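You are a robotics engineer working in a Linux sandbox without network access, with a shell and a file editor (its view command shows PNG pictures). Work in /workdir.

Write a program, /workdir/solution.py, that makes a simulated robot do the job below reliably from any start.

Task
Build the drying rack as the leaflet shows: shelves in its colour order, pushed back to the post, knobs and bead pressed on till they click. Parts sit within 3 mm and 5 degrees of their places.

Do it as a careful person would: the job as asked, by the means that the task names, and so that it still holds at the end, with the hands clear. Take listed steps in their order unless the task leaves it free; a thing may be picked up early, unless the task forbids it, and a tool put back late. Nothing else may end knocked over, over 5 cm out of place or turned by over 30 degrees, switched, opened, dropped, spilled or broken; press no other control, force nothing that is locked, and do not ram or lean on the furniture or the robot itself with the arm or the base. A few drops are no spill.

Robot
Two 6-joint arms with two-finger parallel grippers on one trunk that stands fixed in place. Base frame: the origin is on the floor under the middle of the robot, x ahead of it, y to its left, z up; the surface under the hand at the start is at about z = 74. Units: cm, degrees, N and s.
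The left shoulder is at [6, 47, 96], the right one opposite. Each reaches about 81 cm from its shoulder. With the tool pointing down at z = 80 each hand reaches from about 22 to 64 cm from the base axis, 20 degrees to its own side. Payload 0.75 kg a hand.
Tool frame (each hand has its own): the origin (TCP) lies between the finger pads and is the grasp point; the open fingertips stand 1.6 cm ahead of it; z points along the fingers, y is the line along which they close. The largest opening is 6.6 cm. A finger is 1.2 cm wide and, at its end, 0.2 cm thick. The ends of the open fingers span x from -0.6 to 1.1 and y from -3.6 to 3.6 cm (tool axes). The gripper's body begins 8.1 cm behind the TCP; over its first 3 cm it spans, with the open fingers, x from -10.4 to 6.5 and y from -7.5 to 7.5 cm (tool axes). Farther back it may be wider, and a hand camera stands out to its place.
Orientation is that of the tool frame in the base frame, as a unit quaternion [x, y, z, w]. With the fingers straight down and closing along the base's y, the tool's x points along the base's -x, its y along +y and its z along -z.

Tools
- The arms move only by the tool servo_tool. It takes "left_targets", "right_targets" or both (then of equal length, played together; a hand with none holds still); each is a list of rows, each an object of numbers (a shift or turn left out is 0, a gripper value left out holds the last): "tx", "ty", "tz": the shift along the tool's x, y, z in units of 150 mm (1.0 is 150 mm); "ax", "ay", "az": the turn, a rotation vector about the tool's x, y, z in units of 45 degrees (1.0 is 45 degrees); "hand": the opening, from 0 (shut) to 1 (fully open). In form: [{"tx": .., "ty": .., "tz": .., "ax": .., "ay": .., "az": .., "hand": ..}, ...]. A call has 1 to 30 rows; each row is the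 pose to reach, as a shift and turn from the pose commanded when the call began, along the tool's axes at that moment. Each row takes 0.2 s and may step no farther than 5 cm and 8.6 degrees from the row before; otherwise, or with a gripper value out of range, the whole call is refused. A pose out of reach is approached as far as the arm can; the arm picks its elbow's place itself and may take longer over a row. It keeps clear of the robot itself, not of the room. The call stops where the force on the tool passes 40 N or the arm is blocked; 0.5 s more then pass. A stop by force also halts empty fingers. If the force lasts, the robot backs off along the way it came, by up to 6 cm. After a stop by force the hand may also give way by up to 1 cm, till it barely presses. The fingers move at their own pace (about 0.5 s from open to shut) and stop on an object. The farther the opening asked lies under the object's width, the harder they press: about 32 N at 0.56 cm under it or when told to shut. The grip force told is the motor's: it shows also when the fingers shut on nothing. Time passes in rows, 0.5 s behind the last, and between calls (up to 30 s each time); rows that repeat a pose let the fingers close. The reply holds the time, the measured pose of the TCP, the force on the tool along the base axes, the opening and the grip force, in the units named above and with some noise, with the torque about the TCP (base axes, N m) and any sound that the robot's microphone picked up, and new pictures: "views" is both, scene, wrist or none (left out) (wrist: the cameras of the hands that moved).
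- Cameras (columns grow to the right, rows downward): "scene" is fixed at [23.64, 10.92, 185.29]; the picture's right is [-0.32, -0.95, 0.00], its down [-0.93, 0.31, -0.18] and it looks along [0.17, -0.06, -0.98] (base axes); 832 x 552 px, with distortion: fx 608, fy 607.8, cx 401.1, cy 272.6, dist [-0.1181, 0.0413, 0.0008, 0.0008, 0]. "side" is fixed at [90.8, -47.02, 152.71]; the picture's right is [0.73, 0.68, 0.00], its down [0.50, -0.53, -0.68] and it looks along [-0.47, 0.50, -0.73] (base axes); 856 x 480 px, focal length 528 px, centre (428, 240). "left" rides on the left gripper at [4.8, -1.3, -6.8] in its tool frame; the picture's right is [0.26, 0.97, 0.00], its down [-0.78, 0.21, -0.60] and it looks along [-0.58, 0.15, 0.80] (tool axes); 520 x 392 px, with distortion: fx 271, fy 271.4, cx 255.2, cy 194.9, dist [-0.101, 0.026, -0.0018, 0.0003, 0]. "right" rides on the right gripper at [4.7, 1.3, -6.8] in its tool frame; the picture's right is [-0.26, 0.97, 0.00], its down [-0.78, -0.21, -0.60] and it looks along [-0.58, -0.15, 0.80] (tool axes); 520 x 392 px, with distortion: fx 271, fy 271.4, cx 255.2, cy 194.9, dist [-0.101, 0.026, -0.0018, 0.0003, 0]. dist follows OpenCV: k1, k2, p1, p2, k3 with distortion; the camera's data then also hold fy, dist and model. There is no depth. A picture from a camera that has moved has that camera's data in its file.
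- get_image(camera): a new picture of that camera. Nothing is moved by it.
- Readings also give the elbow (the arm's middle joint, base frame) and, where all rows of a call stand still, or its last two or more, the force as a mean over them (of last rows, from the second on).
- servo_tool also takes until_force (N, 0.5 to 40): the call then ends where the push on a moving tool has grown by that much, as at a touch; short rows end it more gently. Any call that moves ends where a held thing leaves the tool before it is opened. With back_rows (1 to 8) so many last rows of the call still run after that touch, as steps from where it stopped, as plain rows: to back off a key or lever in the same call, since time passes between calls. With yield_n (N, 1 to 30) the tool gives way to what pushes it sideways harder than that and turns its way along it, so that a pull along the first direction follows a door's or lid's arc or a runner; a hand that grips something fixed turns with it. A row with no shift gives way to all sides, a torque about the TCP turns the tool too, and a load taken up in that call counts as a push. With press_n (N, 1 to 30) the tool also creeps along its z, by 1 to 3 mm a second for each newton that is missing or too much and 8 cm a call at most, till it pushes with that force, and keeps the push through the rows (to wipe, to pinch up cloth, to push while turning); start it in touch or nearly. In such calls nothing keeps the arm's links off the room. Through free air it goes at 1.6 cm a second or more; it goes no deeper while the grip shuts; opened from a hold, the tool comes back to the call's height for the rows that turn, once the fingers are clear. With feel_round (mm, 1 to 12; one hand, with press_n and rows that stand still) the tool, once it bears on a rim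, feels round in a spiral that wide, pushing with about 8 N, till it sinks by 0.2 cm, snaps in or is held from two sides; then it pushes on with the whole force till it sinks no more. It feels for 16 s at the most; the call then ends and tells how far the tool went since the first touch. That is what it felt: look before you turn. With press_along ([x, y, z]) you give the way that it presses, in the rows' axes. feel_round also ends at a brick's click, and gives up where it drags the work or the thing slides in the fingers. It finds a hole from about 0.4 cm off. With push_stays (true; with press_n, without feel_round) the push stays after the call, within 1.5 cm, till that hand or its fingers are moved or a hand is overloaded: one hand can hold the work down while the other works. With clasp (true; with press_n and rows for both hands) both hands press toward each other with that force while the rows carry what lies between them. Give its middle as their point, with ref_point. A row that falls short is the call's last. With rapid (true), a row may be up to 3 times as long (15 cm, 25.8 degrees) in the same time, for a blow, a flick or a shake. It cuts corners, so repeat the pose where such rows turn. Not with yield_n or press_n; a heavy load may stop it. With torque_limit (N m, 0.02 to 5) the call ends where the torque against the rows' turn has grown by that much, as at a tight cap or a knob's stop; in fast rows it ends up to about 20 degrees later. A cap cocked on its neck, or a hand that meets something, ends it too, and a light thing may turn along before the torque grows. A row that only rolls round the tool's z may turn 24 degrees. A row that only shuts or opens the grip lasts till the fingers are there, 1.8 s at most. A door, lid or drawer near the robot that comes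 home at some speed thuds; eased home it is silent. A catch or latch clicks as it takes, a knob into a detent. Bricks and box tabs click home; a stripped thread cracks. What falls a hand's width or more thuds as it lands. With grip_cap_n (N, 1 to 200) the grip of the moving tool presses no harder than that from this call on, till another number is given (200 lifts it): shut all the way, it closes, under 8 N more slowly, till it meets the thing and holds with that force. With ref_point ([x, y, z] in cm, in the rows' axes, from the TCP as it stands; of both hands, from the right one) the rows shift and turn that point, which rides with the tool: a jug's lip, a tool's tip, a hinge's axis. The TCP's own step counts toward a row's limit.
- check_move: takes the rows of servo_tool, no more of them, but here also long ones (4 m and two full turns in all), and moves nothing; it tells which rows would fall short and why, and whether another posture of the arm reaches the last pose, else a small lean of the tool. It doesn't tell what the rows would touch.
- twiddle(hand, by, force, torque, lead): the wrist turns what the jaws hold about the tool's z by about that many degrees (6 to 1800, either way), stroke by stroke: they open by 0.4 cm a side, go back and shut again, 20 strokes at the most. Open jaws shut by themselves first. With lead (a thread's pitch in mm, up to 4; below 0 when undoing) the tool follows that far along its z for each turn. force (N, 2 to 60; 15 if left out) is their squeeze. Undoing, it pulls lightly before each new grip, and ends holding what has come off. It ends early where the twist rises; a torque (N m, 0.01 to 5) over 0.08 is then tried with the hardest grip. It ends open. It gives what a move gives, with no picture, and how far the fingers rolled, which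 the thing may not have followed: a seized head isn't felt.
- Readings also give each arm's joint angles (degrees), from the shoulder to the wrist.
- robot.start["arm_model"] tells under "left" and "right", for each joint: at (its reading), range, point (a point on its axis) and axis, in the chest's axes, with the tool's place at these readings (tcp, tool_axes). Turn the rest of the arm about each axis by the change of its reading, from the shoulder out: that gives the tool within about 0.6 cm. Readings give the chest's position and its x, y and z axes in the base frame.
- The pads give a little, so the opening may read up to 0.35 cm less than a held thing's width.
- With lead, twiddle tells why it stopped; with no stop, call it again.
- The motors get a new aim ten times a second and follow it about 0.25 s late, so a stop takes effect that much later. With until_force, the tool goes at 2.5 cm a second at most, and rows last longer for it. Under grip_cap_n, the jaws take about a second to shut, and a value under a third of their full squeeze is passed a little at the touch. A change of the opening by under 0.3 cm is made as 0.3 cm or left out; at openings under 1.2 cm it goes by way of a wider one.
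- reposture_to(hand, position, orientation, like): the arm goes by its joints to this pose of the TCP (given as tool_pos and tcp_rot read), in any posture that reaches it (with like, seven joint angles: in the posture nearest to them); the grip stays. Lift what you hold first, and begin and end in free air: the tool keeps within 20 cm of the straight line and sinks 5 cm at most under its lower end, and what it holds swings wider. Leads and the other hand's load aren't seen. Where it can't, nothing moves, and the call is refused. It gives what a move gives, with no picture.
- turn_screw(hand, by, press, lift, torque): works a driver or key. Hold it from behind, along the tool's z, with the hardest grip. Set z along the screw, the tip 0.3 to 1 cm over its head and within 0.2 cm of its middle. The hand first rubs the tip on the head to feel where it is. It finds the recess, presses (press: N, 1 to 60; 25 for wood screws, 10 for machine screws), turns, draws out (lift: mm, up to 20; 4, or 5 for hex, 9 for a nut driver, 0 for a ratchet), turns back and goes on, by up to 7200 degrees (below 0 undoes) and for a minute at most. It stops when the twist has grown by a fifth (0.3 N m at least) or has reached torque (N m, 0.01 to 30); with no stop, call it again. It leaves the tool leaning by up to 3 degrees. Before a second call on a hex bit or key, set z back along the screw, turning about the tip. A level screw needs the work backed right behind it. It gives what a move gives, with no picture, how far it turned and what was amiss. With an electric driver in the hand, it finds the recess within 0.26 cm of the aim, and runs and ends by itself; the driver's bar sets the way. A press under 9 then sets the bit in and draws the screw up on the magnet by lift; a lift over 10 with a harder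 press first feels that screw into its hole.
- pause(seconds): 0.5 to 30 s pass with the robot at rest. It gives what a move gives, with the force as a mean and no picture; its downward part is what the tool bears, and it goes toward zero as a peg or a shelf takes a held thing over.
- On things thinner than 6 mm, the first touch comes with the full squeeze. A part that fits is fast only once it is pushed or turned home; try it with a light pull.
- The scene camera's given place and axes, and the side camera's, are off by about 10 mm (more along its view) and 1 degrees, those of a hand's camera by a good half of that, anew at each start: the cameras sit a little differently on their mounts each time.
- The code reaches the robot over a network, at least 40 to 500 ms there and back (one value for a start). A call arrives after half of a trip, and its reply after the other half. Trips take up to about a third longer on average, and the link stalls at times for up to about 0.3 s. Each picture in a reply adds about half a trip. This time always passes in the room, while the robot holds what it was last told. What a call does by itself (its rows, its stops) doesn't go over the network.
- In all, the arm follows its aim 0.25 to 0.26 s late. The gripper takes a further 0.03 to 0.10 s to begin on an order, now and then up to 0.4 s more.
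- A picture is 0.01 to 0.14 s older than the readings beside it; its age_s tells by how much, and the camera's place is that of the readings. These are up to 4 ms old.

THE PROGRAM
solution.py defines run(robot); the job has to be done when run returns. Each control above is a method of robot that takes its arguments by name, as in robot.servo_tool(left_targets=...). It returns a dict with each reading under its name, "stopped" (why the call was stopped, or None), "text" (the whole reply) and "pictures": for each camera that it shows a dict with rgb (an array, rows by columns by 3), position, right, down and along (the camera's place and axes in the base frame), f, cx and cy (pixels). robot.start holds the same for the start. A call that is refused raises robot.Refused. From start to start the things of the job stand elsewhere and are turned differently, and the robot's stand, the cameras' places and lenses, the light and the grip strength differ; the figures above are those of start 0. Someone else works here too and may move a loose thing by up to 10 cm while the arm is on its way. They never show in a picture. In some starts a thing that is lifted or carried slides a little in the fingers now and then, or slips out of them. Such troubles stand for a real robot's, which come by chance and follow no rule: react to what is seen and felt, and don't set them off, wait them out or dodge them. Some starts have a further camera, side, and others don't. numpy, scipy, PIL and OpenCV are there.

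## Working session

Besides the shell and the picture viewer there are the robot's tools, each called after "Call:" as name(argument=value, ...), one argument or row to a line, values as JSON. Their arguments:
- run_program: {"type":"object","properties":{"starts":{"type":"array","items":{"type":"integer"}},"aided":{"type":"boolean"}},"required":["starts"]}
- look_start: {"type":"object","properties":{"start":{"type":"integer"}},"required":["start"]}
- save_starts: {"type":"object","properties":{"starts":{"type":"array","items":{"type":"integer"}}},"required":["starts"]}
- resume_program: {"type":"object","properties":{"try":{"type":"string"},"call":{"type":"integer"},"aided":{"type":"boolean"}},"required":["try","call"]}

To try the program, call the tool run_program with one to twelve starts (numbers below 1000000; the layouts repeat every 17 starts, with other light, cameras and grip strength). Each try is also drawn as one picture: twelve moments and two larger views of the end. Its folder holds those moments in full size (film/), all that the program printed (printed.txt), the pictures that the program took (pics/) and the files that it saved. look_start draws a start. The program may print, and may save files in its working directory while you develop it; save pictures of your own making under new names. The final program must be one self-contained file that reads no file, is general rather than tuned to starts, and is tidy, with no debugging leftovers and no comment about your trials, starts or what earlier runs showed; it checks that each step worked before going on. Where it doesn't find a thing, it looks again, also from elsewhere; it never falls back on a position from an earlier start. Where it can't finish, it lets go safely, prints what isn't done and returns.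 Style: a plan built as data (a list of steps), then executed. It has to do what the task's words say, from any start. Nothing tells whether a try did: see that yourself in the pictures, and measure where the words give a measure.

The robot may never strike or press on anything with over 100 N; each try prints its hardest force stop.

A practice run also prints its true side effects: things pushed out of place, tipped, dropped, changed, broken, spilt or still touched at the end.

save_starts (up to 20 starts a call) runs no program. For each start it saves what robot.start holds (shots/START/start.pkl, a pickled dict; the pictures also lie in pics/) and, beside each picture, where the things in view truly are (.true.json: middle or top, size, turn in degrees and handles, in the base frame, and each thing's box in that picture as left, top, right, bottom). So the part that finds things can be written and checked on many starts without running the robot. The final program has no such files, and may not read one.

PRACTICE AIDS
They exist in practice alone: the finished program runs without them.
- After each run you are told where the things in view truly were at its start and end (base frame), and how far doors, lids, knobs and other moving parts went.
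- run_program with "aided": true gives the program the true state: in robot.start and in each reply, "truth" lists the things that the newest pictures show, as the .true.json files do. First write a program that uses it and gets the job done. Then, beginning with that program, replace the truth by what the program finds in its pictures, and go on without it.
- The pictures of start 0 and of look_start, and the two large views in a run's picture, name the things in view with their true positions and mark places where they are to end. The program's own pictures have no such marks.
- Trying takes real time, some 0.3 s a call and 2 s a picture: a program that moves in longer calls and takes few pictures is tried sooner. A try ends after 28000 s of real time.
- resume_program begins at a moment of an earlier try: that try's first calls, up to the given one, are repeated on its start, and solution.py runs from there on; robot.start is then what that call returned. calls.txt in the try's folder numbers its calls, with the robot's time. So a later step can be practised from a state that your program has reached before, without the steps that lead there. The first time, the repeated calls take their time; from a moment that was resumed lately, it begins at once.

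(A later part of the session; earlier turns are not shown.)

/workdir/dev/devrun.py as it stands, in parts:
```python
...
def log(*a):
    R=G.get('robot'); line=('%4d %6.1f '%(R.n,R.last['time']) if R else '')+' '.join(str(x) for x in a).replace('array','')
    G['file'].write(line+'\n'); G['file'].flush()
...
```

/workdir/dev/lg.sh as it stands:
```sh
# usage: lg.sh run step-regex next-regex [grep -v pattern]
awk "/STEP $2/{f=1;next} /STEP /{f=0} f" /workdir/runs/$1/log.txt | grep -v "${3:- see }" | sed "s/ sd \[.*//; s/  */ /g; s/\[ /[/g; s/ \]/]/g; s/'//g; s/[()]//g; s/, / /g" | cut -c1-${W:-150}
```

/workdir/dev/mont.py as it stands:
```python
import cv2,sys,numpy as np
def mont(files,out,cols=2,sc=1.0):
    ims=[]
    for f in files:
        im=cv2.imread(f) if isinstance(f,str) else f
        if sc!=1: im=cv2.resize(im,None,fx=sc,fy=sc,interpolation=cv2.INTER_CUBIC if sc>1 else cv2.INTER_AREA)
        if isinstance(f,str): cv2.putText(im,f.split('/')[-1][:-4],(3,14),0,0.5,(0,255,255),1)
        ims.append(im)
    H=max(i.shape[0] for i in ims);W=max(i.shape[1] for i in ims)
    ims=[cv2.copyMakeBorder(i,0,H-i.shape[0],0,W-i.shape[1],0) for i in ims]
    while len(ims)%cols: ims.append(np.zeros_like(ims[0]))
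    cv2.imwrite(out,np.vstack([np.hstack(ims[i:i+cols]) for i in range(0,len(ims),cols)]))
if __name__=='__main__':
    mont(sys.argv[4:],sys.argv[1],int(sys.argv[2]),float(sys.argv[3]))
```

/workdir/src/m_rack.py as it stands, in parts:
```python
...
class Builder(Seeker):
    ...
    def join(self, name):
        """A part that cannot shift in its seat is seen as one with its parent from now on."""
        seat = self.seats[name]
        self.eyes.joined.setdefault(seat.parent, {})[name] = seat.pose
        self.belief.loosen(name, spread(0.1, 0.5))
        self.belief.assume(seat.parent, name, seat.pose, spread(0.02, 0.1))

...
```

```bash
cd /workdir; python dev/mont.py v/m.jpg 2 0.8 runs/045_start114/ov/542_left.jpg runs/045_start114/ov/543_right.jpg runs/045_start114/ov/549_left.jpg runs/045_start114/ov/559_left.jpg; cat src/i_eyes.py
```

```text
# ------------------------------------------------------------------- seeing

SURE, FAINT = 0.5, 0.38
SHIFTED = spread((0.7, 0.7, 0.15), (2, 2, 7))
SLIPPED = spread((0.9, 0.05, 1.1), (1.5, 8, 1.5))


class Eyes:
    """Fits the things' shapes to pictures and tells the belief."""

    def __init__(self, robot, belief, arms):
        self.robot, self.belief, self.arms = robot, belief, arms
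        self.to_tool, self.details, self.joined, self.gains = {}, {}, {}, {}
        self.slack = {"base": spread((0.7, 0.7, 0.01), (0.05, 0.05, 7)),
                      **{board: spread((0.5, 0.5, 0.03), (0.1, 0.1, 2)) for board in BOARDS}}
        for camera, picture in robot.start["pictures"].items():
            if camera in SIDE:
                self.to_tool[camera] = inv(camera_pose(picture)) @ tool_of(robot.start, camera)
                mount = find_mount(camera, [(View(picture), arms.opening[camera])])[0]
                belief.put(camera + " camera", mount, spread((0.03, 0.03, 0.06), 0.25), camera)
            else:
                T = camera_pose(picture)
                axes = twice(T[:3, :3])
                belief.put(camera + " camera", T, axes @ spread((1.0, 1.0, 1.8), 1.0) @ axes.T)

    def picture(self, camera):
        reply = self.robot.get_image(camera=camera)
        picture = reply["pictures"][camera]
        self.arms.listen(reply)
        if camera in SIDE:
            self.arms.read_tool(camera, camera_pose(picture) @ self.to_tool[camera], self.belief.joints[camera])
        return View(picture, self.gains.get(camera, 1.0))

    def balance(self, camera, view, board):
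        """Learn a camera's colour cast from a grey board."""
        P = apply(self.belief.pose(board, camera + " camera"), [(x, y, BOARD) for x in range(-13, 14) for y in range(-14, 15)])
        rgb = sample(view.image, view.project(P)[None])[0][view.shows(P)]
        casts = tint(rgb) - TINTS["board"]
        casts = casts[(np.linalg.norm(casts, axis=1) < 0.3) & (rgb[:, 1] > 50)]
        if len(casts) > 60:
            self.gains[camera] = view.gains * np.exp(-1.15 * np.insert(np.median(casts, 0), 1, 0))

    def screens(self, camera, members):
        """What may stand between a camera and some things."""
        belief, found = self.belief, []
        back = inv(belief.pose(camera + " camera"))
        for hand in SIDE:
            if hand == camera:
                found += finger_screens(belief.local[hand + " camera"], self.arms.opening[hand])
            else:
                found.append((arm_boxes(hand, self.arms.posture(hand), self.arms.opening[hand]), back, 0.1))
        return found + [(kind.shape, back @ belief.pose(other), -0.04) for other, kind in KINDS.items()
                        if other in belief.local and other not in (*members, *BOARDS)]

    def members(self, name):
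        """The thing and the parts that are fast on it, with their poses on it."""
        return {name: np.eye(4), **self.joined.get(name, {})}

    def model(self, camera, name):
        """The edges of a thing with all that is joined to it, or of a detail, and what may hide them from a camera."""
        members, *within = self.details.get(name) or [self.members(name)]
        return Group([(KINDS[other].shape, T) for other, T in members.items()], *within), self.screens(camera, members)

    def mind(self, detail, name, members, middle, reach, cm):
        """Make a frame of the edges within reach of a point of a thing; they may lie so many cm off their place."""
        self.details[detail] = members, middle, reach
        self.belief.put(detail, np.eye(4), spread(cm, 0.001), name)

    def in_fingers(self, name, cov):
        """The covariance of a held thing's pose that comes of its moving about the fingertips."""
        arm = lever(self.belief.local[name][:3, 3] - FINGERTIP)
        return arm @ cov @ arm.T

    def verdicts(self, camera, *names):
        """Take a picture, and tell for each thing what is seen of it."""
        view = self.picture(camera)
        return {name: self.see(camera, view, name) for name in names}

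    def look(self, camera, *names):
        """Take a picture, and tell which of the things it shows where they are thought to be, or near there."""
        return {name for name, seen in self.verdicts(camera, *names).items() if seen}

    def see(self, camera, view, name):
        """True if the thing is found, False if it is missing, None if too little of it can be seen."""
        belief, eye = self.belief, camera + " camera"
        prior, doubt = belief.pose(name, eye), belief.doubt(name, eye)
        axes = twice(belief.pose(belief.parent[name], eye)[:3, :3])
        held = belief.parent[name] in SIDE
        slack = self.in_fingers(name, SLIPPED) if held else self.slack.get(name, SHIFTED)
        (shape, screens), within = self.model(camera, name), name in self.details
        cov = doubt + spread(0.06, 0.2 if within else 0.5)
        match = fit_shape(view, shape, prior, cov, screens)
        if match is None:
            return None
        across = belief.holder(name) not in (None, camera)
        bold = not within and len(match.points) > 35 and not (across and is_small(name))
        if bold and match.support < SURE + (0 if across else 0.25 if held else 0.12):
            wide = doubt + axes @ slack @ axes.T
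            other = fit_shape(view, shape, prior, wide, screens)
            if other is not None and other.support > match.support + (0.2 if across else 0.08) and len(other.points) > 30:
                match, cov = other, wide
        noise, back = self.noise(view, match), twice(match.pose[:3, :3].T)
        seen = belief.likeness(name, eye, back @ noise @ back.T)
        damp = np.linalg.inv(np.eye(6) + match.information @ noise * 0.16)
        information, doubt = damp @ match.information, belief.doubt(seen, eye)
        pull = damp @ ((match.information + np.linalg.inv(cov)) @ offset(prior, match.pose)
                       - match.information @ offset(prior, belief.pose(seen, eye)))
        surprise = pull @ np.linalg.lstsq(information + information @ doubt @ information, pull, rcond=1e-9)[0]
        trace("see", camera, name, view, match, prior, surprise)
        if match.support < (FAINT if surprise < 25 else SURE + 0.15 * across if bold else np.inf):
            return None if surprise < 8 and match.support > 0.75 * FAINT else False
        if name == "bead" and not held and overlap(view, name, match.pose) < 0.25:
            return False
        if surprise > 25:
            belief.loosen(name, slack)
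        belief.learn(eye, seen, information, pull)
        if name in BOARDS:
            self.balance(camera, view, name)
        return True

    @staticmethod
    def noise(view, match):
        """How far off a match may be because a picture shows edges a little beside the shape's."""
        middle = match.points.mean(0)
        far, sight = norm(middle), unit(middle)
        aside = match.points - np.outer(match.points @ sight, sight)
        _, sizes, ways = np.linalg.svd(aside / np.sqrt(len(aside)), full_matrices=False)
        size = match.points.std(0).sum() * 0.8
        wide, thin = (0.012 + 0.25 * far / view.focal[0]) / np.clip([size, 1.8 * sizes[1]], 0.2, size)
        axes = lever(match.pose[:3, 3] - middle) @ twice(frame((0, 0, 0), sight, ways[0])[:3, :3])
        across = 0.008 + 0.0006 * far
        return axes @ spread((across, across, far * (thin + 0.001)), 0.08 + 0.6 * np.array([thin, thin, wide]) / DEG) @ axes.T


def trace(*what):
    pass
```

View /workdir/v/m.jpg

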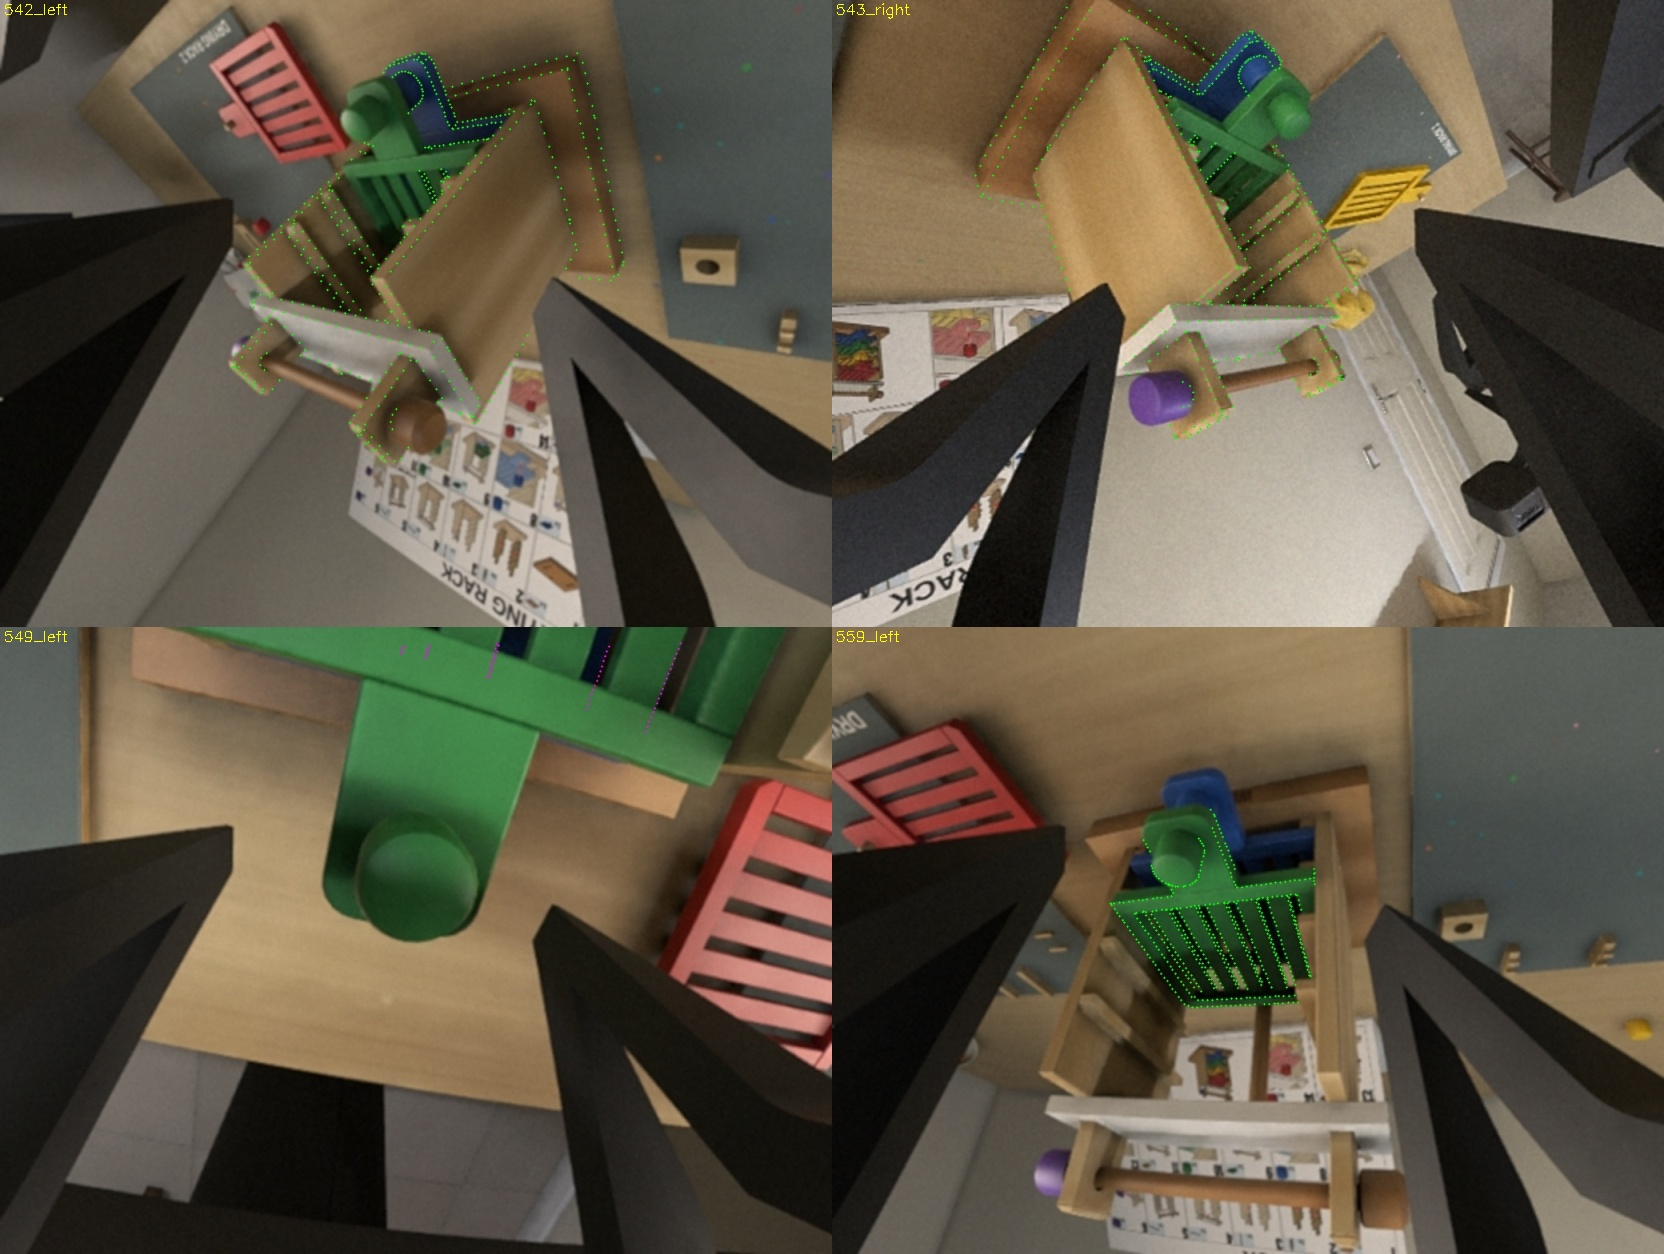

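```bash
cd /workdir; W=125 bash dev/lg.sh 045_start107 "red shelf" XXX | head -70
```

```text
 775 1233.0 note choice red shelf right cost 0.1 grip 3 stops 2
 777 1242.0 see right red shelf sup 0.82 n 943 far 17 sur 1 [-0. 0.05 -0.1 0.47 0.24 0.2]
 780 1247.0 miss take [0.04 -0.03 -0.04]
 781 1248.2 note grip red shelf 3.29 for 3.38 force 32.8
 783 1250.2 see right red shelf sup 0.78 n 561 far 15 sur 1 [-0.03 0.03 -0.09 -0.02 -0.02 0.23]
 786 1258.4 see right base sup 0.28 n 39 far 29 sur 3 [0.07 0. 0. -0.26 0.3 0.18]
 786 1258.4 see right red shelf sup 0.77 n 563 far 15 sur 0 [-0.01 -0.01 -0.02 0.04 -0.01 0.06]
 786 1258.4 nose 14.17 [0.06 -0. -0.24] [0.17 -0.34 -0.35] [-3.4 -6.6 0.4] lean 0.00
 786 1258.4 TROUBLE the base is not where it was
 789 1261.0 see right red shelf sup 0.76 n 563 far 15 sur 0 [-0. -0.01 -0.02 0.05 -0.01 0.03]
 791 1264.4 see scene base sup 0.55 n 430 far 103 sur 1 [-0.01 0.03 0.03 0.19 0.04 -0.16]
 791 1264.4 see scene left board sup 0.83 n 323 far 116 sur 7 [0.18 -0. -0.13 -0.26 -0.68 -0.18]
 791 1264.4 see scene right board sup 0.80 n 307 far 119 sur 1 [-0.03 0.05 -0.06 -0.03 0.13 0.07]
 793 1266.9 spot scene base [0.1] [45.14 -10.43 75.69] 
 793 1266.9 see scene base sup 0.55 n 424 far 103 sur 1 [-0.02 -0.02 0.04 0.04 0.28 -0.01]
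 796 1273.3 see right base sup 0.27 n 39 far 30 sur 5 [-0.01 0.01 0.02 -0.36 0.22 -0.24]
 796 1273.3 see right red shelf sup 0.77 n 568 far 15 sur 0 [-0. -0.01 -0.02 0.13 -0.02 -0.]
 796 1273.3 nose 14.48 [0.15 -0. -0.59] [-0.22 -0.65 -0.25] [5.0 8.8 -1.2] lean 0.00
 796 1273.3 TROUBLE the base is not where it was
 799 1275.9 see right red shelf sup 0.76 n 566 far 15 sur 0 [-0. -0.01 -0.03 0.1 -0.02 0.01]
 801 1279.5 see scene base sup 0.56 n 421 far 103 sur 2 [0.04 -0.1 0.06 0.37 0.22 -0.12]
 801 1279.5 see scene left board sup 0.83 n 323 far 116 sur 3 [0.12 0.02 -0.14 -0.23 -0.6 -0.01]
 801 1279.5 see scene right board sup 0.79 n 308 far 119 sur 0 [-0.02 0.04 -0.05 -0.03 0.09 0.02]
 803 1282.0 spot scene base [0.11] [45.32 -10.45 75.8] 
 803 1282.0 see scene base sup 0.55 n 428 far 103 sur 2 [-0.01 0.06 0.03 0.41 0.3 0.01]
 806 1288.2 see right base sup 0.35 n 42 far 30 sur 6 [-0.07 -0.21 0.01 0.77 -0.19 0.17]
 806 1288.2 see right red shelf sup 0.77 n 569 far 15 sur 0 [-0. -0.01 -0.02 0.11 -0.01 -0.01]
 806 1288.2 nose 14.52 [0.16 -0. -0.23] [-0.29 -0.43 -0.09] [2.0 5.2 -3.2] lean 0.00
 808 1290.2 see right base sup 0.47 n 46 far 29 sur 4 [-0.09 0.01 -0.16 -0.76 -0.39 -0.11]
 808 1290.2 see right red shelf sup 0.77 n 570 far 15 sur 0 [0. -0.01 -0.02 0.05 0.01 -0.02]
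 809 1290.2 see left base sup 0.64 n 343 far 33 sur 2 [-0.06 -0. 0.07 0.07 -0.22 -0.34]
 809 1290.2 see left red shelf sup 0.78 n 785 far 26 sur 0 [-0.02 -0.01 -0.01 0.1 0.07 -0.21]
 809 1290.2 see left mouth sup 0.69 n 71 far 29 sur 0 [0.03 0. 0.01 0.02 0.01 -0.06]
 809 1290.2 nose 13.04 [-0.2 -0. 1.77] [0.11 0.34 0.5] [-0.6 -0.1 -5.4] lean 0.00
 809 1290.2 note peck red shelf 11.4 [0. 0.08] mouth [-0.02 0.02 -0.]
 811 1294.0 see right base sup 0.43 n 40 far 27 sur 7 [-0.12 0.03 0.06 0.32 -0.59 0.01]
 811 1294.0 see right red shelf sup 0.76 n 571 far 15 sur 0 [-0. -0.01 -0.01 -0.01 -0.03 0.01]
 812 1294.0 see left base sup 0.64 n 336 far 33 sur 0 [-0.01 -0.03 0.03 0.09 -0.16 -0.13]
 812 1294.0 see left red shelf sup 0.76 n 701 far 27 sur 0 [0.02 -0.01 0.01 0.09 0.05 -0.05]
 812 1294.0 nose 11.99 [-0.11 -0. 0.19] [0.3 0.2 0.22] [-6.1 -6.4 -0.4] lean 0.00
 813 1297.7 nose 10.22 [-0.09 -0. 0.08] [-0.06 -0.03 0.1] [-5.1 -7.6 -1.6] lean 0.00
 814 1297.7 see right base sup 0.46 n 51 far 25 sur 1 [-0.01 0.03 0.03 -0.12 -0.21 0.11]
 814 1297.7 see right red shelf sup 0.76 n 572 far 15 sur 0 [-0. -0.01 -0.01 -0.05 -0.02 0.02]
 815 1297.7 see left base sup 0.68 n 320 far 33 sur 0 [-0.02 -0.02 0.04 0.09 -0.19 -0.16]
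 815 1297.7 see left red shelf sup 0.75 n 601 far 27 sur 0 [0.01 0.02 0.01 0.13 0.07 -0.06]
 815 1297.7 nose 10.21 [-0.09 -0. 0.1] [-0.1 -0.04 0.14] [-5.1 -7.6 -1.6] lean 0.00
 816 1301.5 nose 7.64 [-0.05 -0. 0.1] [-0.09 0. 0.11] [-5.6 -7.0 -1.1] lean 0.00
 817 1301.5 see right base sup 0.50 n 73 far 22 sur 598 [-0.39 -1.92 -0.82 -0.29 2.01 -3.92]
 817 1301.5 see right red shelf sup 0.73 n 569 far 15 sur 0 [-0.01 -0.01 -0.02 0.05 -0. 0.05]
 818 1301.5 see left base sup 0.64 n 295 far 32 sur 1 [-0.03 -0.02 0.02 0.1 -0.13 -0.03]
 818 1301.5 see left red shelf sup 0.69 n 521 far 28 sur 0 [0.02 0.01 0. 0.16 -0. -0.09]
 818 1301.5 nose 7.62 [-0.04 -0. 0.04] [-0.19 0.03 0.15] [-5.6 -7.0 -1.1] lean 0.00
 819 1305.3 nose 4.01 [-0.09 -0. -0.01] [-0.18 0.1 -0.] [-5.8 -7.4 -0.1] lean 0.00
 820 1305.3 see right base sup 0.64 n 79 far 19 sur 2 [-0.08 -0.05 -0.03 0.17 -0.03 0.01]
 820 1305.3 see right red shelf sup 0.59 n 513 far 14 sur 0 [-0. -0.01 -0.01 -0.01 -0.03 -0.03]
 821 1305.3 see left base sup 0.68 n 247 far 33 sur 1 [-0.01 -0.01 0.01 0.05 -0.22 -0.14]
 821 1305.3 see left red shelf sup 0.59 n 311 far 29 sur 1 [-0.01 0. 0.01 0.01 0.23 -0.07]
 821 1305.3 nose 4.01 [-0.14 -0. -0.02] [-0.3 0.13 0.09] [-5.8 -7.4 -0.1] lean 0.00
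 822 1309.0 nose 1.07 [-0.18 -0. -0.02] [-0.11 0.03 0.14] [-6.8 -6.4 -0.1] lean 0.00
 823 1309.0 see right base sup 0.66 n 113 far 19 sur 10 [0. -0.09 0.02 0.46 -0.6 -0.12]
 823 1309.0 see right red shelf sup 0.62 n 387 far 13 sur 0 [0.01 -0.02 -0. 0.08 0.07 0.04]
 824 1309.0 see left base sup 0.68 n 236 far 33 sur 0 [-0.05 -0.01 0.03 0.03 -0.16 -0.16]
 824 1309.0 see left red shelf sup 0.59 n 173 far 29 sur 1 [0.03 0.01 0.03 -0.06 0.1 -0.01]
 824 1309.0 nose 1.09 [-0.09 -0. -0.09] [-0.16 0.08 0.18] [-6.8 -6.4 -0.1] lean 0.00
 825 1312.3 nose 0.20 [-0.05 -0. -0.07] [0.29 1.2 0.53] [-1.2 -1.5 1.3] lean 0.00
 826 1312.3 see right base sup 0.66 n 123 far 18 sur 5 [-0.05 -0.01 -0.1 -0.1 0.1 0.03]
 826 1312.3 see right red shelf sup 0.61 n 399 far 13 sur 2 [-0.01 0.02 -0.07 -0.31 -0.2 -0.02]
 827 1312.3 see left base sup 0.66 n 238 far 33 sur 1 [-0. -0.01 0.02 0.05 -0.13 -0.18]
 827 1312.3 see left red shelf sup 0.56 n 152 far 30 sur 0 [0.01 -0. 0. -0.03 0.13 -0.01]
 827 1312.3 nose 0.18 [-0.07 -0. -0.01] [0.42 1.12 0.57] [-1.2 -1.5 1.3] lean 0.00
```

```bash
cd /workdir; W=125 bash dev/lg.sh 045_start106 "yoke" | head -120
```

```text
 150 267.8 note choice yoke right cost 1.5 grip 50 stops 2
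 157 278.8 miss take [0.09 0.19 0.02]
 159 281.6 note grip yoke 5.08 for 5.20 force 33.0
 169 294.7 nose 6.60 [0.18 -0.06 -0.] [-0.41 -4.12 -0.25] [-6.9 -8.0 -1.1] lean 0.00
 169 294.7 note peck yoke 4.9 [0. 0.] mouth [-0.01 0.02 0.02]
 172 298.4 nose 4.79 [-0.05 0.15 0.] [-0.33 -0.17 0.04] [6.8 6.9 2.9] lean 0.00
 175 302.5 nose 5.17 [0.01 0.06 0.] [-0.16 -0.74 -0.22] [6.8 7.4 2.4] lean 0.00
 176 305.8 nose 4.10 [0.05 0.03 -0.] [-0.04 -0.13 0.02] [6.0 7.1 2.1] lean 0.00
 178 305.8 nose 4.13 [0.05 -0.02 -0.] [-0.06 -0.19 -0.08] [6.0 7.1 2.1] lean 0.00
 179 308.6 nose 3.71 [-0.02 -0.02 0.] [0.23 0.25 0.08] [4.3 3.6 2.2] lean 0.00
 181 308.6 nose 3.71 [0.03 0.01 -0.] [0.17 0.2 0.21] [4.3 3.6 2.2] lean 0.00
 182 311.5 nose 3.39 [0.07 -0.02 -0.] [0.28 0.16 -0.01] [5.2 3.6 2.0] lean 0.00
 184 311.5 nose 3.42 [0.05 -0.01 -0.] [0.1 0.06 -0.02] [5.2 3.6 2.0] lean 0.00
 185 315.0 nose 1.48 [-0.1 0.04 0.] [0.93 0.76 0.08] [2.0 1.2 2.7] lean 0.00
 187 315.0 nose 1.46 [-0.05 0.01 0.] [0.84 0.6 0.14] [2.0 1.2 2.7] lean 0.00
 188 318.0 nose 1.21 [-0.12 0.03 0.] [0.84 0.72 -0.] [0.8 0.9 2.7] lean 0.00
 190 318.0 nose 1.23 [-0.06 0.02 0.] [0.75 0.7 0.07] [0.8 0.9 2.7] lean 0.00
 191 323.2 note wiggled
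 193 323.2 nose 1.37 [-0.01 0. 0.] [0.06 -0.1 -0.71] [-6.9 -4.1 -1.6] lean 0.00
 194 326.1 nose 0.96 [-0.03 0.06 0.] [0.9 0.81 -0.05] [1.0 1.2 3.0] lean 0.00
 196 326.1 nose 0.96 [-0.01 0.03 0.] [0.81 0.78 0.1] [1.0 1.2 3.0] lean 0.00
 197 331.2 note wiggled
 199 331.2 nose 1.17 [0.04 0.04 -0.] [-0.03 -0.2 -0.85] [-3.0 -3.0 -0.3] lean 0.00
 200 334.1 nose 0.67 [-0.08 0.09 0.] [0.72 0.57 -0.19] [1.2 0.5 1.9] lean 0.00
 202 334.1 nose 0.66 [-0.01 0.03 0.] [0.62 0.61 0.08] [1.2 0.5 1.9] lean 0.00
 203 339.3 note wiggled
 205 339.3 nose 0.78 [0.03 0.03 -0.] [-0.12 -0.36 -0.87] [0.5 1.0 0.2] lean 0.00
 205 339.3 note peck yoke 4.9 [0. 0.] mouth [-0.01 0.02 0.02]
 208 344.2 nose 6.05 [0.11 -0. -0.] [-0.1 -0.06 -0.08] [5.6 5.7 2.1] lean 0.00
 209 347.7 nose 4.83 [0.02 -0.05 -0.] [0.3 0.25 -0.09] [0.6 1.0 0.9] lean 0.00
 211 347.7 nose 4.81 [0.05 -0.05 -0.] [0.06 0.21 0.01] [0.6 1.0 0.9] lean 0.00
 212 352.8 note wiggled
 214 352.8 nose 4.33 [0.08 0.04 -0.] [-0.7 -0.74 -0.96] [-3.4 -3.1 -2.5] lean 0.00
 215 356.1 nose 3.77 [-0.02 0.11 0.] [0.44 0.16 0.01] [4.7 3.1 1.7] lean 0.00
 217 356.1 nose 3.81 [0.07 0.06 -0.] [0.3 0.1 -0.03] [4.7 3.1 1.7] lean 0.00
 218 358.9 nose 3.56 [0. 0.06 0.] [0.46 0.19 -0.28] [5.7 2.4 1.7] lean 0.00
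 220 358.9 nose 3.57 [0.06 0.03 -0.] [0.29 0.07 -0.18] [5.7 2.4 1.7] lean 0.00
 221 364.1 note wiggled
 223 364.1 nose 3.39 [0.09 0.03 -0.] [-0.2 -0.4 -0.69] [2.1 0.5 1.1] lean 0.00
 224 367.6 nose 1.36 [-0.09 0.1 0.] [1.06 0.89 -0.12] [0.7 0.4 2.8] lean 0.00
 226 367.6 nose 1.35 [0.02 0.06 0.] [0.9 0.73 -0.13] [0.7 0.4 2.8] lean 0.00
 227 370.6 nose 1.21 [-0.03 0.11 0.] [0.97 0.62 -0.08] [0.5 1.9 2.5] lean 0.00
 229 370.6 nose 1.22 [0.03 0.07 0.] [0.84 0.67 -0.24] [0.5 1.9 2.5] lean 0.00
 230 375.7 note wiggled
 232 375.7 nose 1.24 [0.06 0.06 -0.] [0.04 -0.19 -1.15] [-5.3 -3.8 -2.5] lean 0.00
 233 378.7 nose 1.00 [-0.04 0.12 0.] [0.89 0.79 -0.2] [1.4 0.6 3.0] lean 0.00
 235 378.7 nose 1.02 [0.02 0.06 0.] [0.84 0.93 -0.25] [1.4 0.6 3.0] lean 0.00
 236 384.0 note wiggled
 238 384.0 nose 0.90 [0.09 0.11 -0.] [-0.09 -0.78 -1.35] [-5.1 -5.0 -2.7] lean 0.00
 239 386.9 nose 0.68 [-0.11 0.1 0.] [0.52 0.75 -0.22] [0.9 2.3 3.7] lean 0.00
 241 386.9 nose 0.67 [0.03 0.05 -0.] [0.41 0.92 -0.01] [0.9 2.3 3.7] lean 0.00
 242 392.1 note wiggled
 244 392.1 nose 0.74 [0.06 0.02 -0.] [0.25 0.14 -0.67] [2.8 3.3 -1.2] lean 0.00
 244 392.1 note peck yoke 4.9 [0.06 0.08] mouth [-0.01 0.01 0.02]
 247 397.0 nose 6.27 [-0.09 0.08 0.] [0.2 0. -0.] [1.3 1.3 1.7] lean 0.00
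 248 400.5 nose 4.95 [-0.03 0. 0.] [0.59 0.13 0.11] [2.1 3.0 1.6] lean 0.00
 250 400.5 nose 4.99 [-0.04 -0.02 0.] [0.35 0.11 0.13] [2.1 3.0 1.6] lean 0.00
 251 405.6 note wiggled
 253 405.6 nose 4.74 [0.1 -0.02 -0.] [-0.3 -0.2 -0.61] [6.9 5.6 3.9] lean 0.00
 254 408.5 nose 4.81 [-0.04 -0.04 0.] [0.15 0.2 -0.04] [4.1 3.4 1.7] lean 0.00
 256 408.5 nose 4.84 [0.06 -0.07 -0.] [0.06 0.23 -0.05] [4.1 3.4 1.7] lean 0.00
 257 413.6 note wiggled
 259 413.6 nose 4.65 [0.04 0.04 -0.] [-0.13 -0.1 -1.] [0.8 0.5 -0.3] lean 0.00
 259 413.6 note peck yoke 4.9 [-0.1 -0.03] mouth [-0.01 0.01 0.02]
 262 417.8 nose 5.92 [0.23 -0.06 -0.] [-0.09 -0.23 0.26] [5.7 4.9 2.6] lean 0.00
 264 423.1 nose 4.70 [0.05 0.03 -0.] [0.57 0.61 0.15] [2.4 1.8 2.1] lean 0.00
 266 423.1 nose 4.70 [0.07 -0. -0.] [0.45 0.63 0.05] [2.4 1.8 2.1] lean 0.00
 267 428.2 note wiggled
 269 428.2 nose 4.87 [0.18 0.12 -0.] [0.21 0.3 -0.93] [-0.7 0.3 -0.2] lean 0.00
 269 428.2 note peck yoke 4.9 [0.09 -0.03] mouth [-0.01 0.01 0.02]
 272 432.5 nose 6.71 [-0.07 -0.09 0.] [0.37 -0.01 0.19] [3.0 2.5 2.6] lean 0.00
 274 437.7 nose 4.83 [-0.07 -0.04 0.] [0.51 0.59 -0.22] [0.6 0.1 2.3] lean 0.00
 276 437.7 nose 4.86 [-0.03 -0.05 0.] [0.4 0.86 -0.13] [0.6 0.1 2.3] lean 0.00
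 277 442.8 note wiggled
 279 442.8 nose 4.85 [0.07 -0.09 -0.] [-0.16 -0.01 -1.12] [0.2 1.4 0.8] lean 0.00
 279 442.8 note peck yoke 4.9 [-0.06 0.08] mouth [-0.01 0.01 0.02]
 282 447.1 nose 6.42 [0.06 0.15 0.] [0.47 0.3 -0.1] [3.1 1.4 2.3] lean 0.00
 284 452.3 nose 4.71 [-0.1 0.03 0.] [0.37 0.65 0.21] [1.2 1.9 2.0] lean 0.00
 286 452.3 nose 4.63 [-0.03 -0.02 0.] [0.27 0.6 0.17] [1.2 1.9 2.0] lean 0.00
 287 455.2 nose 4.85 [-0.04 -0.02 0.] [0.11 0.46 0.] [-0.8 -1.5 0.1] lean 0.00
 289 455.2 nose 4.89 [-0. -0.04 -0.] [-0.17 0.49 -0.03] [-0.8 -1.5 0.1] lean 0.00
 290 460.3 note wiggled
 292 460.3 nose 4.96 [0.04 0.19 0.] [-0.02 -0.08 -0.75] [-1.0 -1.2 1.0] lean 0.00
 292 460.3 note peck yoke 4.9 [-0. -0.1] mouth [-0.01 0.01 0.02]
 295 464.5 nose 5.56 [0.06 -0.24 -0.] [-0.39 -0.17 0.03] [4.4 4.4 1.3] lean 0.00
 296 467.4 nose 4.76 [0.09 -0.02 -0.] [0.07 0.19 -0.15] [4.3 3.1 2.0] lean 0.00
 298 467.4 nose 4.75 [0.1 -0.03 -0.] [-0.06 0.12 -0.22] [4.3 3.1 2.0] lean 0.00
 299 472.6 note wiggled
 301 472.6 nose 4.42 [0.12 -0.01 -0.] [-0.17 -0.69 -0.45] [-0.1 -0.3 -0.5] lean 0.00
 302 475.9 nose 3.58 [0.13 0.04 -0.] [0.31 0.14 -0.17] [4.0 3.3 0.8] lean 0.00
 304 475.9 nose 3.58 [0.08 0.05 -0.] [0.19 0.1 -0.28] [4.0 3.3 0.8] lean 0.00
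 305 478.9 nose 3.64 [0.07 0. -0.] [0.36 0.23 -0.24] [3.8 2.4 3.0] lean 0.00
 307 478.9 nose 3.62 [0.1 0.05 -0.] [0.08 0.23 -0.29] [3.8 2.4 3.0] lean 0.00
 308 484.1 note wiggled
 310 484.1 nose 3.40 [0.11 0.01 -0.] [-0.04 -0.36 -0.6] [0.4 0.2 0.9] lean 0.00
 311 487.6 nose 1.13 [0.06 0.06 -0.] [0.64 0.68 -0.11] [1.7 1.9 3.6] lean 0.00
 313 487.6 nose 1.06 [0.04 0.02 -0.] [0.6 0.29 0.29] [1.7 1.9 3.6] lean 0.00
 314 490.5 nose 0.53 [0.03 -0.02 -0.] [0.51 0.38 -0.18] [3.4 3.2 2.6] lean 0.00
 316 490.5 nose 0.52 [0.04 -0.03 -0.] [0.52 0.25 0.02] [3.4 3.2 2.6] lean 0.00
 317 495.7 note wiggled
 319 495.7 nose 0.31 [0.25 -0.1 -0.] [-0.4 -0.21 -0.77] [-3.0 -2.7 -0.5] lean 0.00
 320 498.6 nose 0.58 [0.06 0.02 -0.] [0.31 0.57 -0.02] [-1.5 -1.5 1.5] lean 0.00
 322 498.6 nose 0.56 [0.06 0.01 -0.] [0.23 0.48 0.03] [-1.5 -1.5 1.5] lean 0.00
 323 503.8 note wiggled
 325 503.8 nose 0.55 [0.26 -0.04 -0.] [-0.11 -0.35 -0.14] [-5.1 -5.5 -1.1] lean 0.00
 326 506.8 nose 0.09 [0.03 -0.04 -0.] [0.69 0.49 -0.05] [3.6 2.5 3.0] lean 0.00
 328 506.8 nose 0.06 [0.05 -0.03 -0.] [0.57 0.42 -0.02] [3.6 2.5 3.0] lean 0.00
 332 511.1 seat yoke [0.03 -0.02 -0.01 0.28 -0.39 -0.25]
```

```bash
cd /workdir; python - <<'E'
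import glob,re
for f in sorted(glob.glob('runs/04[4-5]_*/log.txt')):
    if '114' in f: continue
    step=''
    for l in open(f):
        if ' STEP ' in l: step=l.split('STEP ')[1].strip()
        m=re.search(r'^ *(\d+).*see (\w+) ([\w ]+) sup (\S+) n (\d+) far (\d+) sur (\d+) \[(.*)\]',l)
        if m and int(m[7])>60 and 0.5<=float(m[4])<0.68:
            print(f.split('/')[1][:3],f.split('/')[1][9:],step,m[1],m[2],m[3],m[4],'n',m[5],'sur',m[7],' '.join(m[8].split()))
E
```

```text
044 100 right panel 97 right right panel 0.55 n 605 sur 63 -0.42 -0.06 -0.22 0.5 -1.13 -0.74
044 100 right panel 100 right right panel 0.52 n 586 sur 75 0.05 0.25 0.15 -1.4 -0.65 -0.3
044 100 right panel 103 right right panel 0.56 n 586 sur 81 0.18 -0.03 -0.14 -0.52 0.05 0.47
044 102 blue shelf 358 right base 0.59 n 324 sur 139 -0.04 0. 0.18 1.27 0.27 -0.19
044 102 blue shelf 361 right base 0.56 n 315 sur 162 -0.02 -0.07 0.28 1.59 0.26 -0.3
044 102 blue shelf 364 left base 0.58 n 513 sur 82 -0.48 -0.14 0.02 -0.2 -0.02 0.44
044 102 check4 796 left red shelf 0.64 n 280 sur 107 0.3 -0.55 0.16 4.02 -0.28 -5.78
044 87 green shelf 519 left base 0.55 n 252 sur 154 -0.06 -0.05 0.02 1.32 -0.61 -1.07
044 88 post 169 left nose 0.65 n 21 sur 64 0.16 0.15 0.45 -0.95 0.12 0.3
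044 88 post 172 left nose 0.53 n 41 sur 64 0.16 0.03 0.21 -0.21 0.17 0.27
044 88 bead 335 right rod 0.55 n 62 sur 98 -0.21 -0.09 0.08 -1.17 0.14 0.62
044 88 blue knob 468 right blue shelf 0.56 n 262 sur 118 -0.06 0.45 0.12 -4.65 -1.28 -2.88
044 88 yellow knob 687 left yellow knob 0.62 n 61 sur 69 0.05 -0.04 0.57 -4.07 -5.69 -0.42
044 88 yellow knob 690 left yellow shelf 0.54 n 855 sur 71 0.13 -0.05 -0.38 2.29 3.49 0.2
044 90 bead 286 right rod 0.54 n 43 sur 83 -0.05 -0.48 -0.18 -0.53 0.39 -0.76
044 94 left panel 68 left left panel 0.63 n 241 sur 93 -0.12 0.22 0.37 -1.74 -0.32 0.18
044 96 green shelf 482 right green shelf 0.67 n 460 sur 183 -0.12 -0.5 0.36 1.89 -0.89 -0.49
045 103 yellow knob 709 left yellow shelf 0.62 n 422 sur 111 0.05 0.21 -0.67 8.12 -2.62 -0.07
045 103 red knob 851 left red shelf 0.58 n 382 sur 98 -0.11 0.37 0.01 -3.22 -1.13 1.1
045 106 yoke 237 right base 0.52 n 203 sur 68 -0.17 -0.03 -0.24 0.93 -0.24 -0.33
045 106 yoke 331 right base 0.57 n 231 sur 70 -0.02 -0.27 0.06 -0.63 0.04 0.
045 106 green shelf 627 right green shelf 0.59 n 458 sur 110 -0.04 -0.19 0.03 -0.66 0.06 0.22
045 106 red shelf 889 right red shelf 0.61 n 425 sur 207 -0.18 -0.71 0.28 4.54 -1.3 -0.25
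045 107 left panel 36 left left panel 0.62 n 283 sur 90 -0.19 0.16 0.4 -1.35 -0.48 -0.31
045 107 rod 300 right rod 0.67 n 120 sur 67 -0.04 0.03 0.07 0.15 0.45 -1.7
045 107 blue knob 483 left blue shelf 0.66 n 448 sur 88 -0.15 0.19 -0.33 -4. -1.4 1.5
045 107 blue knob 486 left blue shelf 0.65 n 473 sur 235 0.01 -0.69 0.04 8.26 -0.84 -2.74
045 107 blue knob 495 left blue shelf 0.64 n 443 sur 338 0.06 -0.69 0.15 9.89 -0.78 -3.52
045 107 blue knob 504 left blue shelf 0.51 n 415 sur 278 0.05 -0.38 0.25 8.93 -0.92 -4.8
045 107 blue knob 522 left blue shelf 0.60 n 430 sur 64 -0.05 -0.23 0.28 4.24 1.56 -1.65
045 107 red shelf 817 right base 0.50 n 73 sur 598 -0.39 -1.92 -0.82 -0.29 2.01 -3.92
045 108 right panel 118 left nose 0.53 n 87 sur 75 -0.13 -0.22 -0.12 -0.21 0.04 -0.03
045 109 post 171 left nose 0.51 n 40 sur 187 -0.32 0.01 0.03 -0.19 0.01 -0.19
045 109 red knob 959 right red knob 0.57 n 78 sur 140 -0.45 0.52 -1.98 -4.98 -1.15 -0.05
045 110 rod 262 left yoke 0.59 n 23 sur 63 -0.1 0.56 0.48 2.6 1.12 0.3
045 112 yellow knob 681 left yellow shelf 0.60 n 404 sur 77 -0.03 0.34 -0.14 -4. -0.15 1.41
045 112 yellow knob 692 left yellow shelf 0.67 n 569 sur 64 -0.04 -0.11 0.45 4.32 -0.06 -1.62
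045 112 red shelf 763 left red shelf 0.62 n 50 sur 81 0.26 0.14 0.03 0.19 -0.44 -0.53
045 116 rod 197 left rod 0.61 n 108 sur 74 -0. -0.09 0.11 8.59 3.13 1.
045 116 rod 200 left rod 0.55 n 103 sur 83 0.01 -0.13 0. 9.98 2.48 1.7
045 116 blue knob 474 left blue shelf 0.63 n 336 sur 483 0.21 -0.81 -0.06 10.02 2.64 1.59
045 116 green knob 586 left green shelf 0.56 n 219 sur 89 -0.35 0.11 -0.29 -2.06 -4.69 0.94
045 117 rod 246 left rod 0.61 n 129 sur 67 0.03 -0.15 -0.13 0.12 0.7 -0.34
045 117 yellow shelf 634 left base 0.60 n 227 sur 62 0.12 0.1 0.02 -0.06 0.05 0.19
045 117 yellow knob 678 left yellow shelf 0.63 n 423 sur 69 -0.35 0.05 -0.08 0.68 0.31 -0.47
```

```bash
cd /workdir; W=125 bash dev/lg.sh 045_start109 "post" | head -130
```

```text
 138 239.6 note choice post left cost 1.3 grip 5 stops 2
 144 251.1 miss take [-0.09 0.04 -0.2]
 146 253.3 note grip post 1.07 for 1.19 force 32.5
 154 265.1 nose 3.79 [-0.27 -0.1 0.] [-0.17 0.4 0.15] [11.2 -10.8 0.7] lean 0.00
 154 265.1 note peck post 1.8 [0. 0.] mouth [0.04 0. -0.]
 157 268.6 nose 2.66 [-0.01 0.14 0.] [0.27 -0.03 0.06] [4.3 -5.2 1.4] lean 0.00
 158 271.4 nose 1.94 [0.06 0.14 -0.] [0.33 -0.32 0.05] [1.5 -1.6 2.5] lean 0.00
 160 271.4 nose 1.89 [0.07 0.16 -0.] [0.24 -0.25 0.09] [1.5 -1.6 2.5] lean 0.00
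 161 278.5 note wiggled
 163 278.5 nose 1.68 [-0.35 -0.09 0.] [0.04 1.89 0.26] [1.9 -3.1 8.7] lean 0.00
 164 281.8 nose 1.69 [-0.07 -0.04 0.] [-0.18 0.2 -0.27] [-1.7 0.9 1.9] lean 0.00
 166 281.8 nose 1.75 [-0.3 -0.07 0.] [-0.5 1.19 -0.09] [-1.7 0.9 1.9] lean 0.00
 167 288.9 note wiggled
 169 288.9 nose 1.74 [-0.72 -0.01 0.] [-0.2 3.63 -3.12] [8.6 -8.6 11.1] lean 0.00
 169 288.9 note peck post 1.8 [0. 0.] mouth [0.04 0. 0.01]
 172 293.2 nose 2.58 [-0.17 -0.1 0.] [-0.27 0.66 0.08] [4.8 -5.5 2.1] lean 0.00
 173 296.6 nose 1.85 [0.02 0.09 -0.] [0.03 -0.13 -0.15] [3.9 -2.5 3.3] lean 0.00
 175 296.6 nose 1.75 [0. 0.11 -0.] [-0.11 0.24 -0.03] [3.9 -2.5 3.3] lean 0.00
 176 303.7 note wiggled
 178 303.7 nose 1.74 [-0.33 0.01 0.] [-0.11 1.45 -1.46] [-1.2 0.6 4.8] lean 0.00
 178 303.7 note peck post 1.8 [0.06 0.08] mouth [0.04 0.01 0.01]
 181 308.1 nose 2.76 [-0.15 0.08 -0.] [0.52 0.29 -0.31] [2.4 -3.6 1.6] lean 0.00
 182 311.0 nose 2.08 [0.01 0.17 -0.] [0.12 -0.53 0.17] [-3.9 3.5 0.4] lean 0.00
 184 311.0 nose 2.06 [-0. 0.2 -0.] [0.12 -0.49 0.11] [-3.9 3.5 0.4] lean 0.00
 185 313.9 nose 1.85 [0.02 0.05 -0.] [0.2 -0.36 -0.2] [-2.3 3.0 -0.2] lean 0.00
 187 313.9 nose 1.77 [-0.15 0.05 -0.] [0.04 0.37 -0.11] [-2.3 3.0 -0.2] lean 0.00
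 188 321.0 note wiggled
 190 321.0 nose 1.77 [-0.69 0.05 0.] [-0.1 2.13 -0.73] [6.2 -5.8 9.8] lean 0.00
 190 321.0 note peck post 1.8 [-0.1 -0.03] mouth [0.05 0.02 0.01]
 193 325.3 nose 3.04 [0.05 0.34 -0.] [0.35 -0.08 0.08] [1.1 -1.3 1.5] lean 0.00
 196 329.2 nose 2.88 [0.02 -0.04 0.] [-0.11 -0.01 0.1] [3.6 -3.4 2.2] lean 0.00
 197 332.7 nose 2.21 [0.27 0.25 -0.] [0.44 -0.47 0.01] [1.1 -1.7 2.7] lean 0.00
 199 332.7 nose 2.15 [0.22 0.28 -0.] [0.38 -0.13 -0.01] [1.1 -1.7 2.7] lean 0.00
 200 336.0 nose 1.84 [-0.06 0. 0.] [0.03 0.04 -0.23] [-0.5 0.7 1.7] lean 0.00
 202 336.0 nose 1.75 [-0.08 0.02 -0.] [0.14 0.2 -0.44] [-0.5 0.7 1.7] lean 0.00
 203 343.1 note wiggled
 205 343.1 nose 1.73 [0.13 -0.08 0.] [-0.24 -0.38 0.52] [0.1 0.9 7.9] lean 0.00
 205 343.1 note peck post 1.8 [0.09 -0.03] mouth [0.05 0.02 0.01]
 208 347.4 nose 3.09 [0.13 -0.01 -0.] [0.21 -0.33 -0.33] [4.0 -3.2 2.7] lean 0.00
 209 350.9 nose 1.96 [0.16 0.05 -0.] [0.31 -0.53 0.17] [1.4 -0.7 3.2] lean 0.00
 211 350.9 nose 1.96 [0.1 0.06 -0.] [0.26 -0.26 0.05] [1.4 -0.7 3.2] lean 0.00
 212 358.1 note wiggled
 214 358.1 nose 1.57 [-0.02 -0.09 0.] [-0.06 -1.17 -0.37] [-2.8 2.3 0.0] lean 0.00
 215 361.1 nose 1.68 [0.73 0.26 -0.] [0.71 -1.55 0.66] [6.3 -6.1 13.9] lean 0.00
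 217 361.1 nose 1.68 [0.13 0.14 -0.] [0.23 1.27 0.93] [6.3 -6.1 13.9] lean 0.00
 218 368.1 note wiggled
 220 368.1 nose 1.72 [-0.35 0.2 -0.] [0.61 1.36 -2.68] [5.7 -4.9 7.6] lean 0.00
 220 368.1 TROUBLE the post has turned in the fingers
 228 377.7 nose 4.66 [-0.54 -0.1 0.] [-0.71 2.3 -1.18] [10.6 -9.8 0.2] lean 0.00
 228 377.7 note peck post 1.8 [0. 0.] mouth [0.1 0.07 0.03]
 231 381.2 nose 3.01 [-0.02 -0.04 0.] [-0.27 0.32 -0.96] [4.0 -3.4 2.2] lean 0.00
 232 385.3 nose 2.04 [0.18 0.21 -0.] [0.46 -0.32 0.22] [1.0 -1.3 2.9] lean 0.00
 234 385.3 nose 2.03 [0.22 0.21 -0.] [0.28 -0.45 -0.] [1.0 -1.3 2.9] lean 0.00
 235 388.3 nose 1.81 [0.04 0.05 -0.] [0.1 -0.16 0.05] [-1.3 2.0 2.5] lean 0.00
 237 388.3 nose 1.71 [-0.01 0.02 -0.] [-0.2 0.24 0.24] [-1.3 2.0 2.5] lean 0.00
 238 395.5 note wiggled
 240 395.5 nose 1.70 [-0.07 0.06 -0.] [-0.14 0.71 -0.3] [6.6 -4.7 11.5] lean 0.00
 240 395.5 note peck post 1.8 [0. 0.] mouth [0.1 0.07 0.03]
 243 399.9 nose 3.02 [0.13 0.09 -0.] [0.35 -0.13 -0.45] [1.6 -2.4 2.3] lean 0.00
 244 403.4 nose 1.87 [0.15 0.32 -0.] [0.59 -0.54 0.1] [1.5 -0.9 2.8] lean 0.00
 246 403.4 nose 1.84 [0.13 0.29 -0.] [0.39 -0.24 0.09] [1.5 -0.9 2.8] lean 0.00
 247 410.6 note wiggled
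 249 410.6 nose 1.72 [-0.34 -0.23 0.] [-0.89 1.77 -0.6] [4.4 -4.6 8.3] lean 0.00
 249 410.6 note peck post 1.8 [0.06 0.08] mouth [0.1 0.08 0.03]
 252 415.0 nose 3.28 [0.01 0.15 -0.] [0.09 -0.22 -0.31] [1.3 -2.3 3.0] lean 0.00
 253 419.0 nose 1.71 [0.05 0.1 -0.] [0.38 -0.4 0.3] [-0.3 -0.5 3.3] lean 0.00
 255 419.0 nose 1.65 [0.01 0.06 -0.] [0.12 -0.01 0.28] [-0.3 -0.5 3.3] lean 0.00
 256 426.3 note wiggled
 258 426.3 nose 1.01 [0.01 -0.07 0.] [-0.16 -1.31 0.34] [2.6 -3.0 7.8] lean 0.00
 259 429.4 nose 1.00 [0.28 0.14 -0.] [0.34 -0.8 0.63] [0.5 0.1 8.3] lean 0.00
 261 429.4 nose 1.02 [0.05 0.1 -0.] [0.07 0.28 0.89] [0.5 0.1 8.3] lean 0.00
 262 432.8 nose 1.16 [0.59 0.06 -0.] [0.03 -1.23 0.72] [0.9 -3.0 11.5] lean 0.00
 264 432.8 nose 1.17 [-0.12 -0.09 0.] [-0.65 1.28 0.59] [0.9 -3.0 11.5] lean 0.00
 265 440.1 note wiggled
 267 440.1 nose 1.38 [-0.06 -0.15 0.] [-0.84 0.51 -2.56] [7.1 -3.5 14.3] lean 0.00
 268 443.5 nose 1.80 [0.8 0.52 -0.] [0.18 -2.04 1.85] [4.0 -1.5 14.2] lean 0.00
 270 443.5 nose 1.65 [0.02 0.15 -0.] [-1.51 1.44 1.27] [4.0 -1.5 14.2] lean 0.00
 271 451.0 note wiggled
 273 451.0 nose 1.92 [-0.18 0.19 -0.] [-1.13 0.59 0.27] [8.4 -4.9 6.3] lean 0.00
 273 451.0 note rim 0.12 -> 0.02
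 273 451.0 TROUBLE the post has turned in the fingers
 288 471.9 note choice post left cost 3.2 grip 21 stops 2
 295 482.9 miss take [0.09 -0.06 0.11]
 297 485.2 note grip post 1.07 for 1.19 force 32.7
 303 493.1 nose 4.28 [-0.38 0.08 -0.] [0.44 0.85 1.13] [1.3 -0.9 3.4] lean 0.00
 303 493.1 note peck post 1.8 [0. 0.] mouth [0.1 0.07 0.04]
 306 496.7 nose 2.38 [-0.04 0.01 -0.] [-0.08 0.56 0.06] [9.6 -10.3 2.3] lean 0.00
 307 499.8 nose 0.93 [-0.02 -0.15 0.] [-0.42 0.43 -0.02] [1.0 -1.2 1.0] lean 0.00
 309 499.8 nose 0.91 [-0.01 -0.09 0.] [-0.33 0.41 0.07] [1.0 -1.2 1.0] lean 0.00
 310 503.2 nose 0.04 [0.29 0.02 -0.] [-0.24 -0.3 0.26] [7.7 -8.0 10.5] lean 0.00
 312 503.2 nose 0.05 [0.04 0.06 -0.] [-0.2 0.73 0.31] [7.7 -8.0 10.5] lean 0.00
 316 508.0 seat post [0.03 0.02 0.32 -0.49 -0.03 0.15]
 323 518.9 miss poke [-0.14 0.08 -0.52]
 326 522.5 seat post [0.01 0.01 -0.04 0.01 -0.51 0.18]
```

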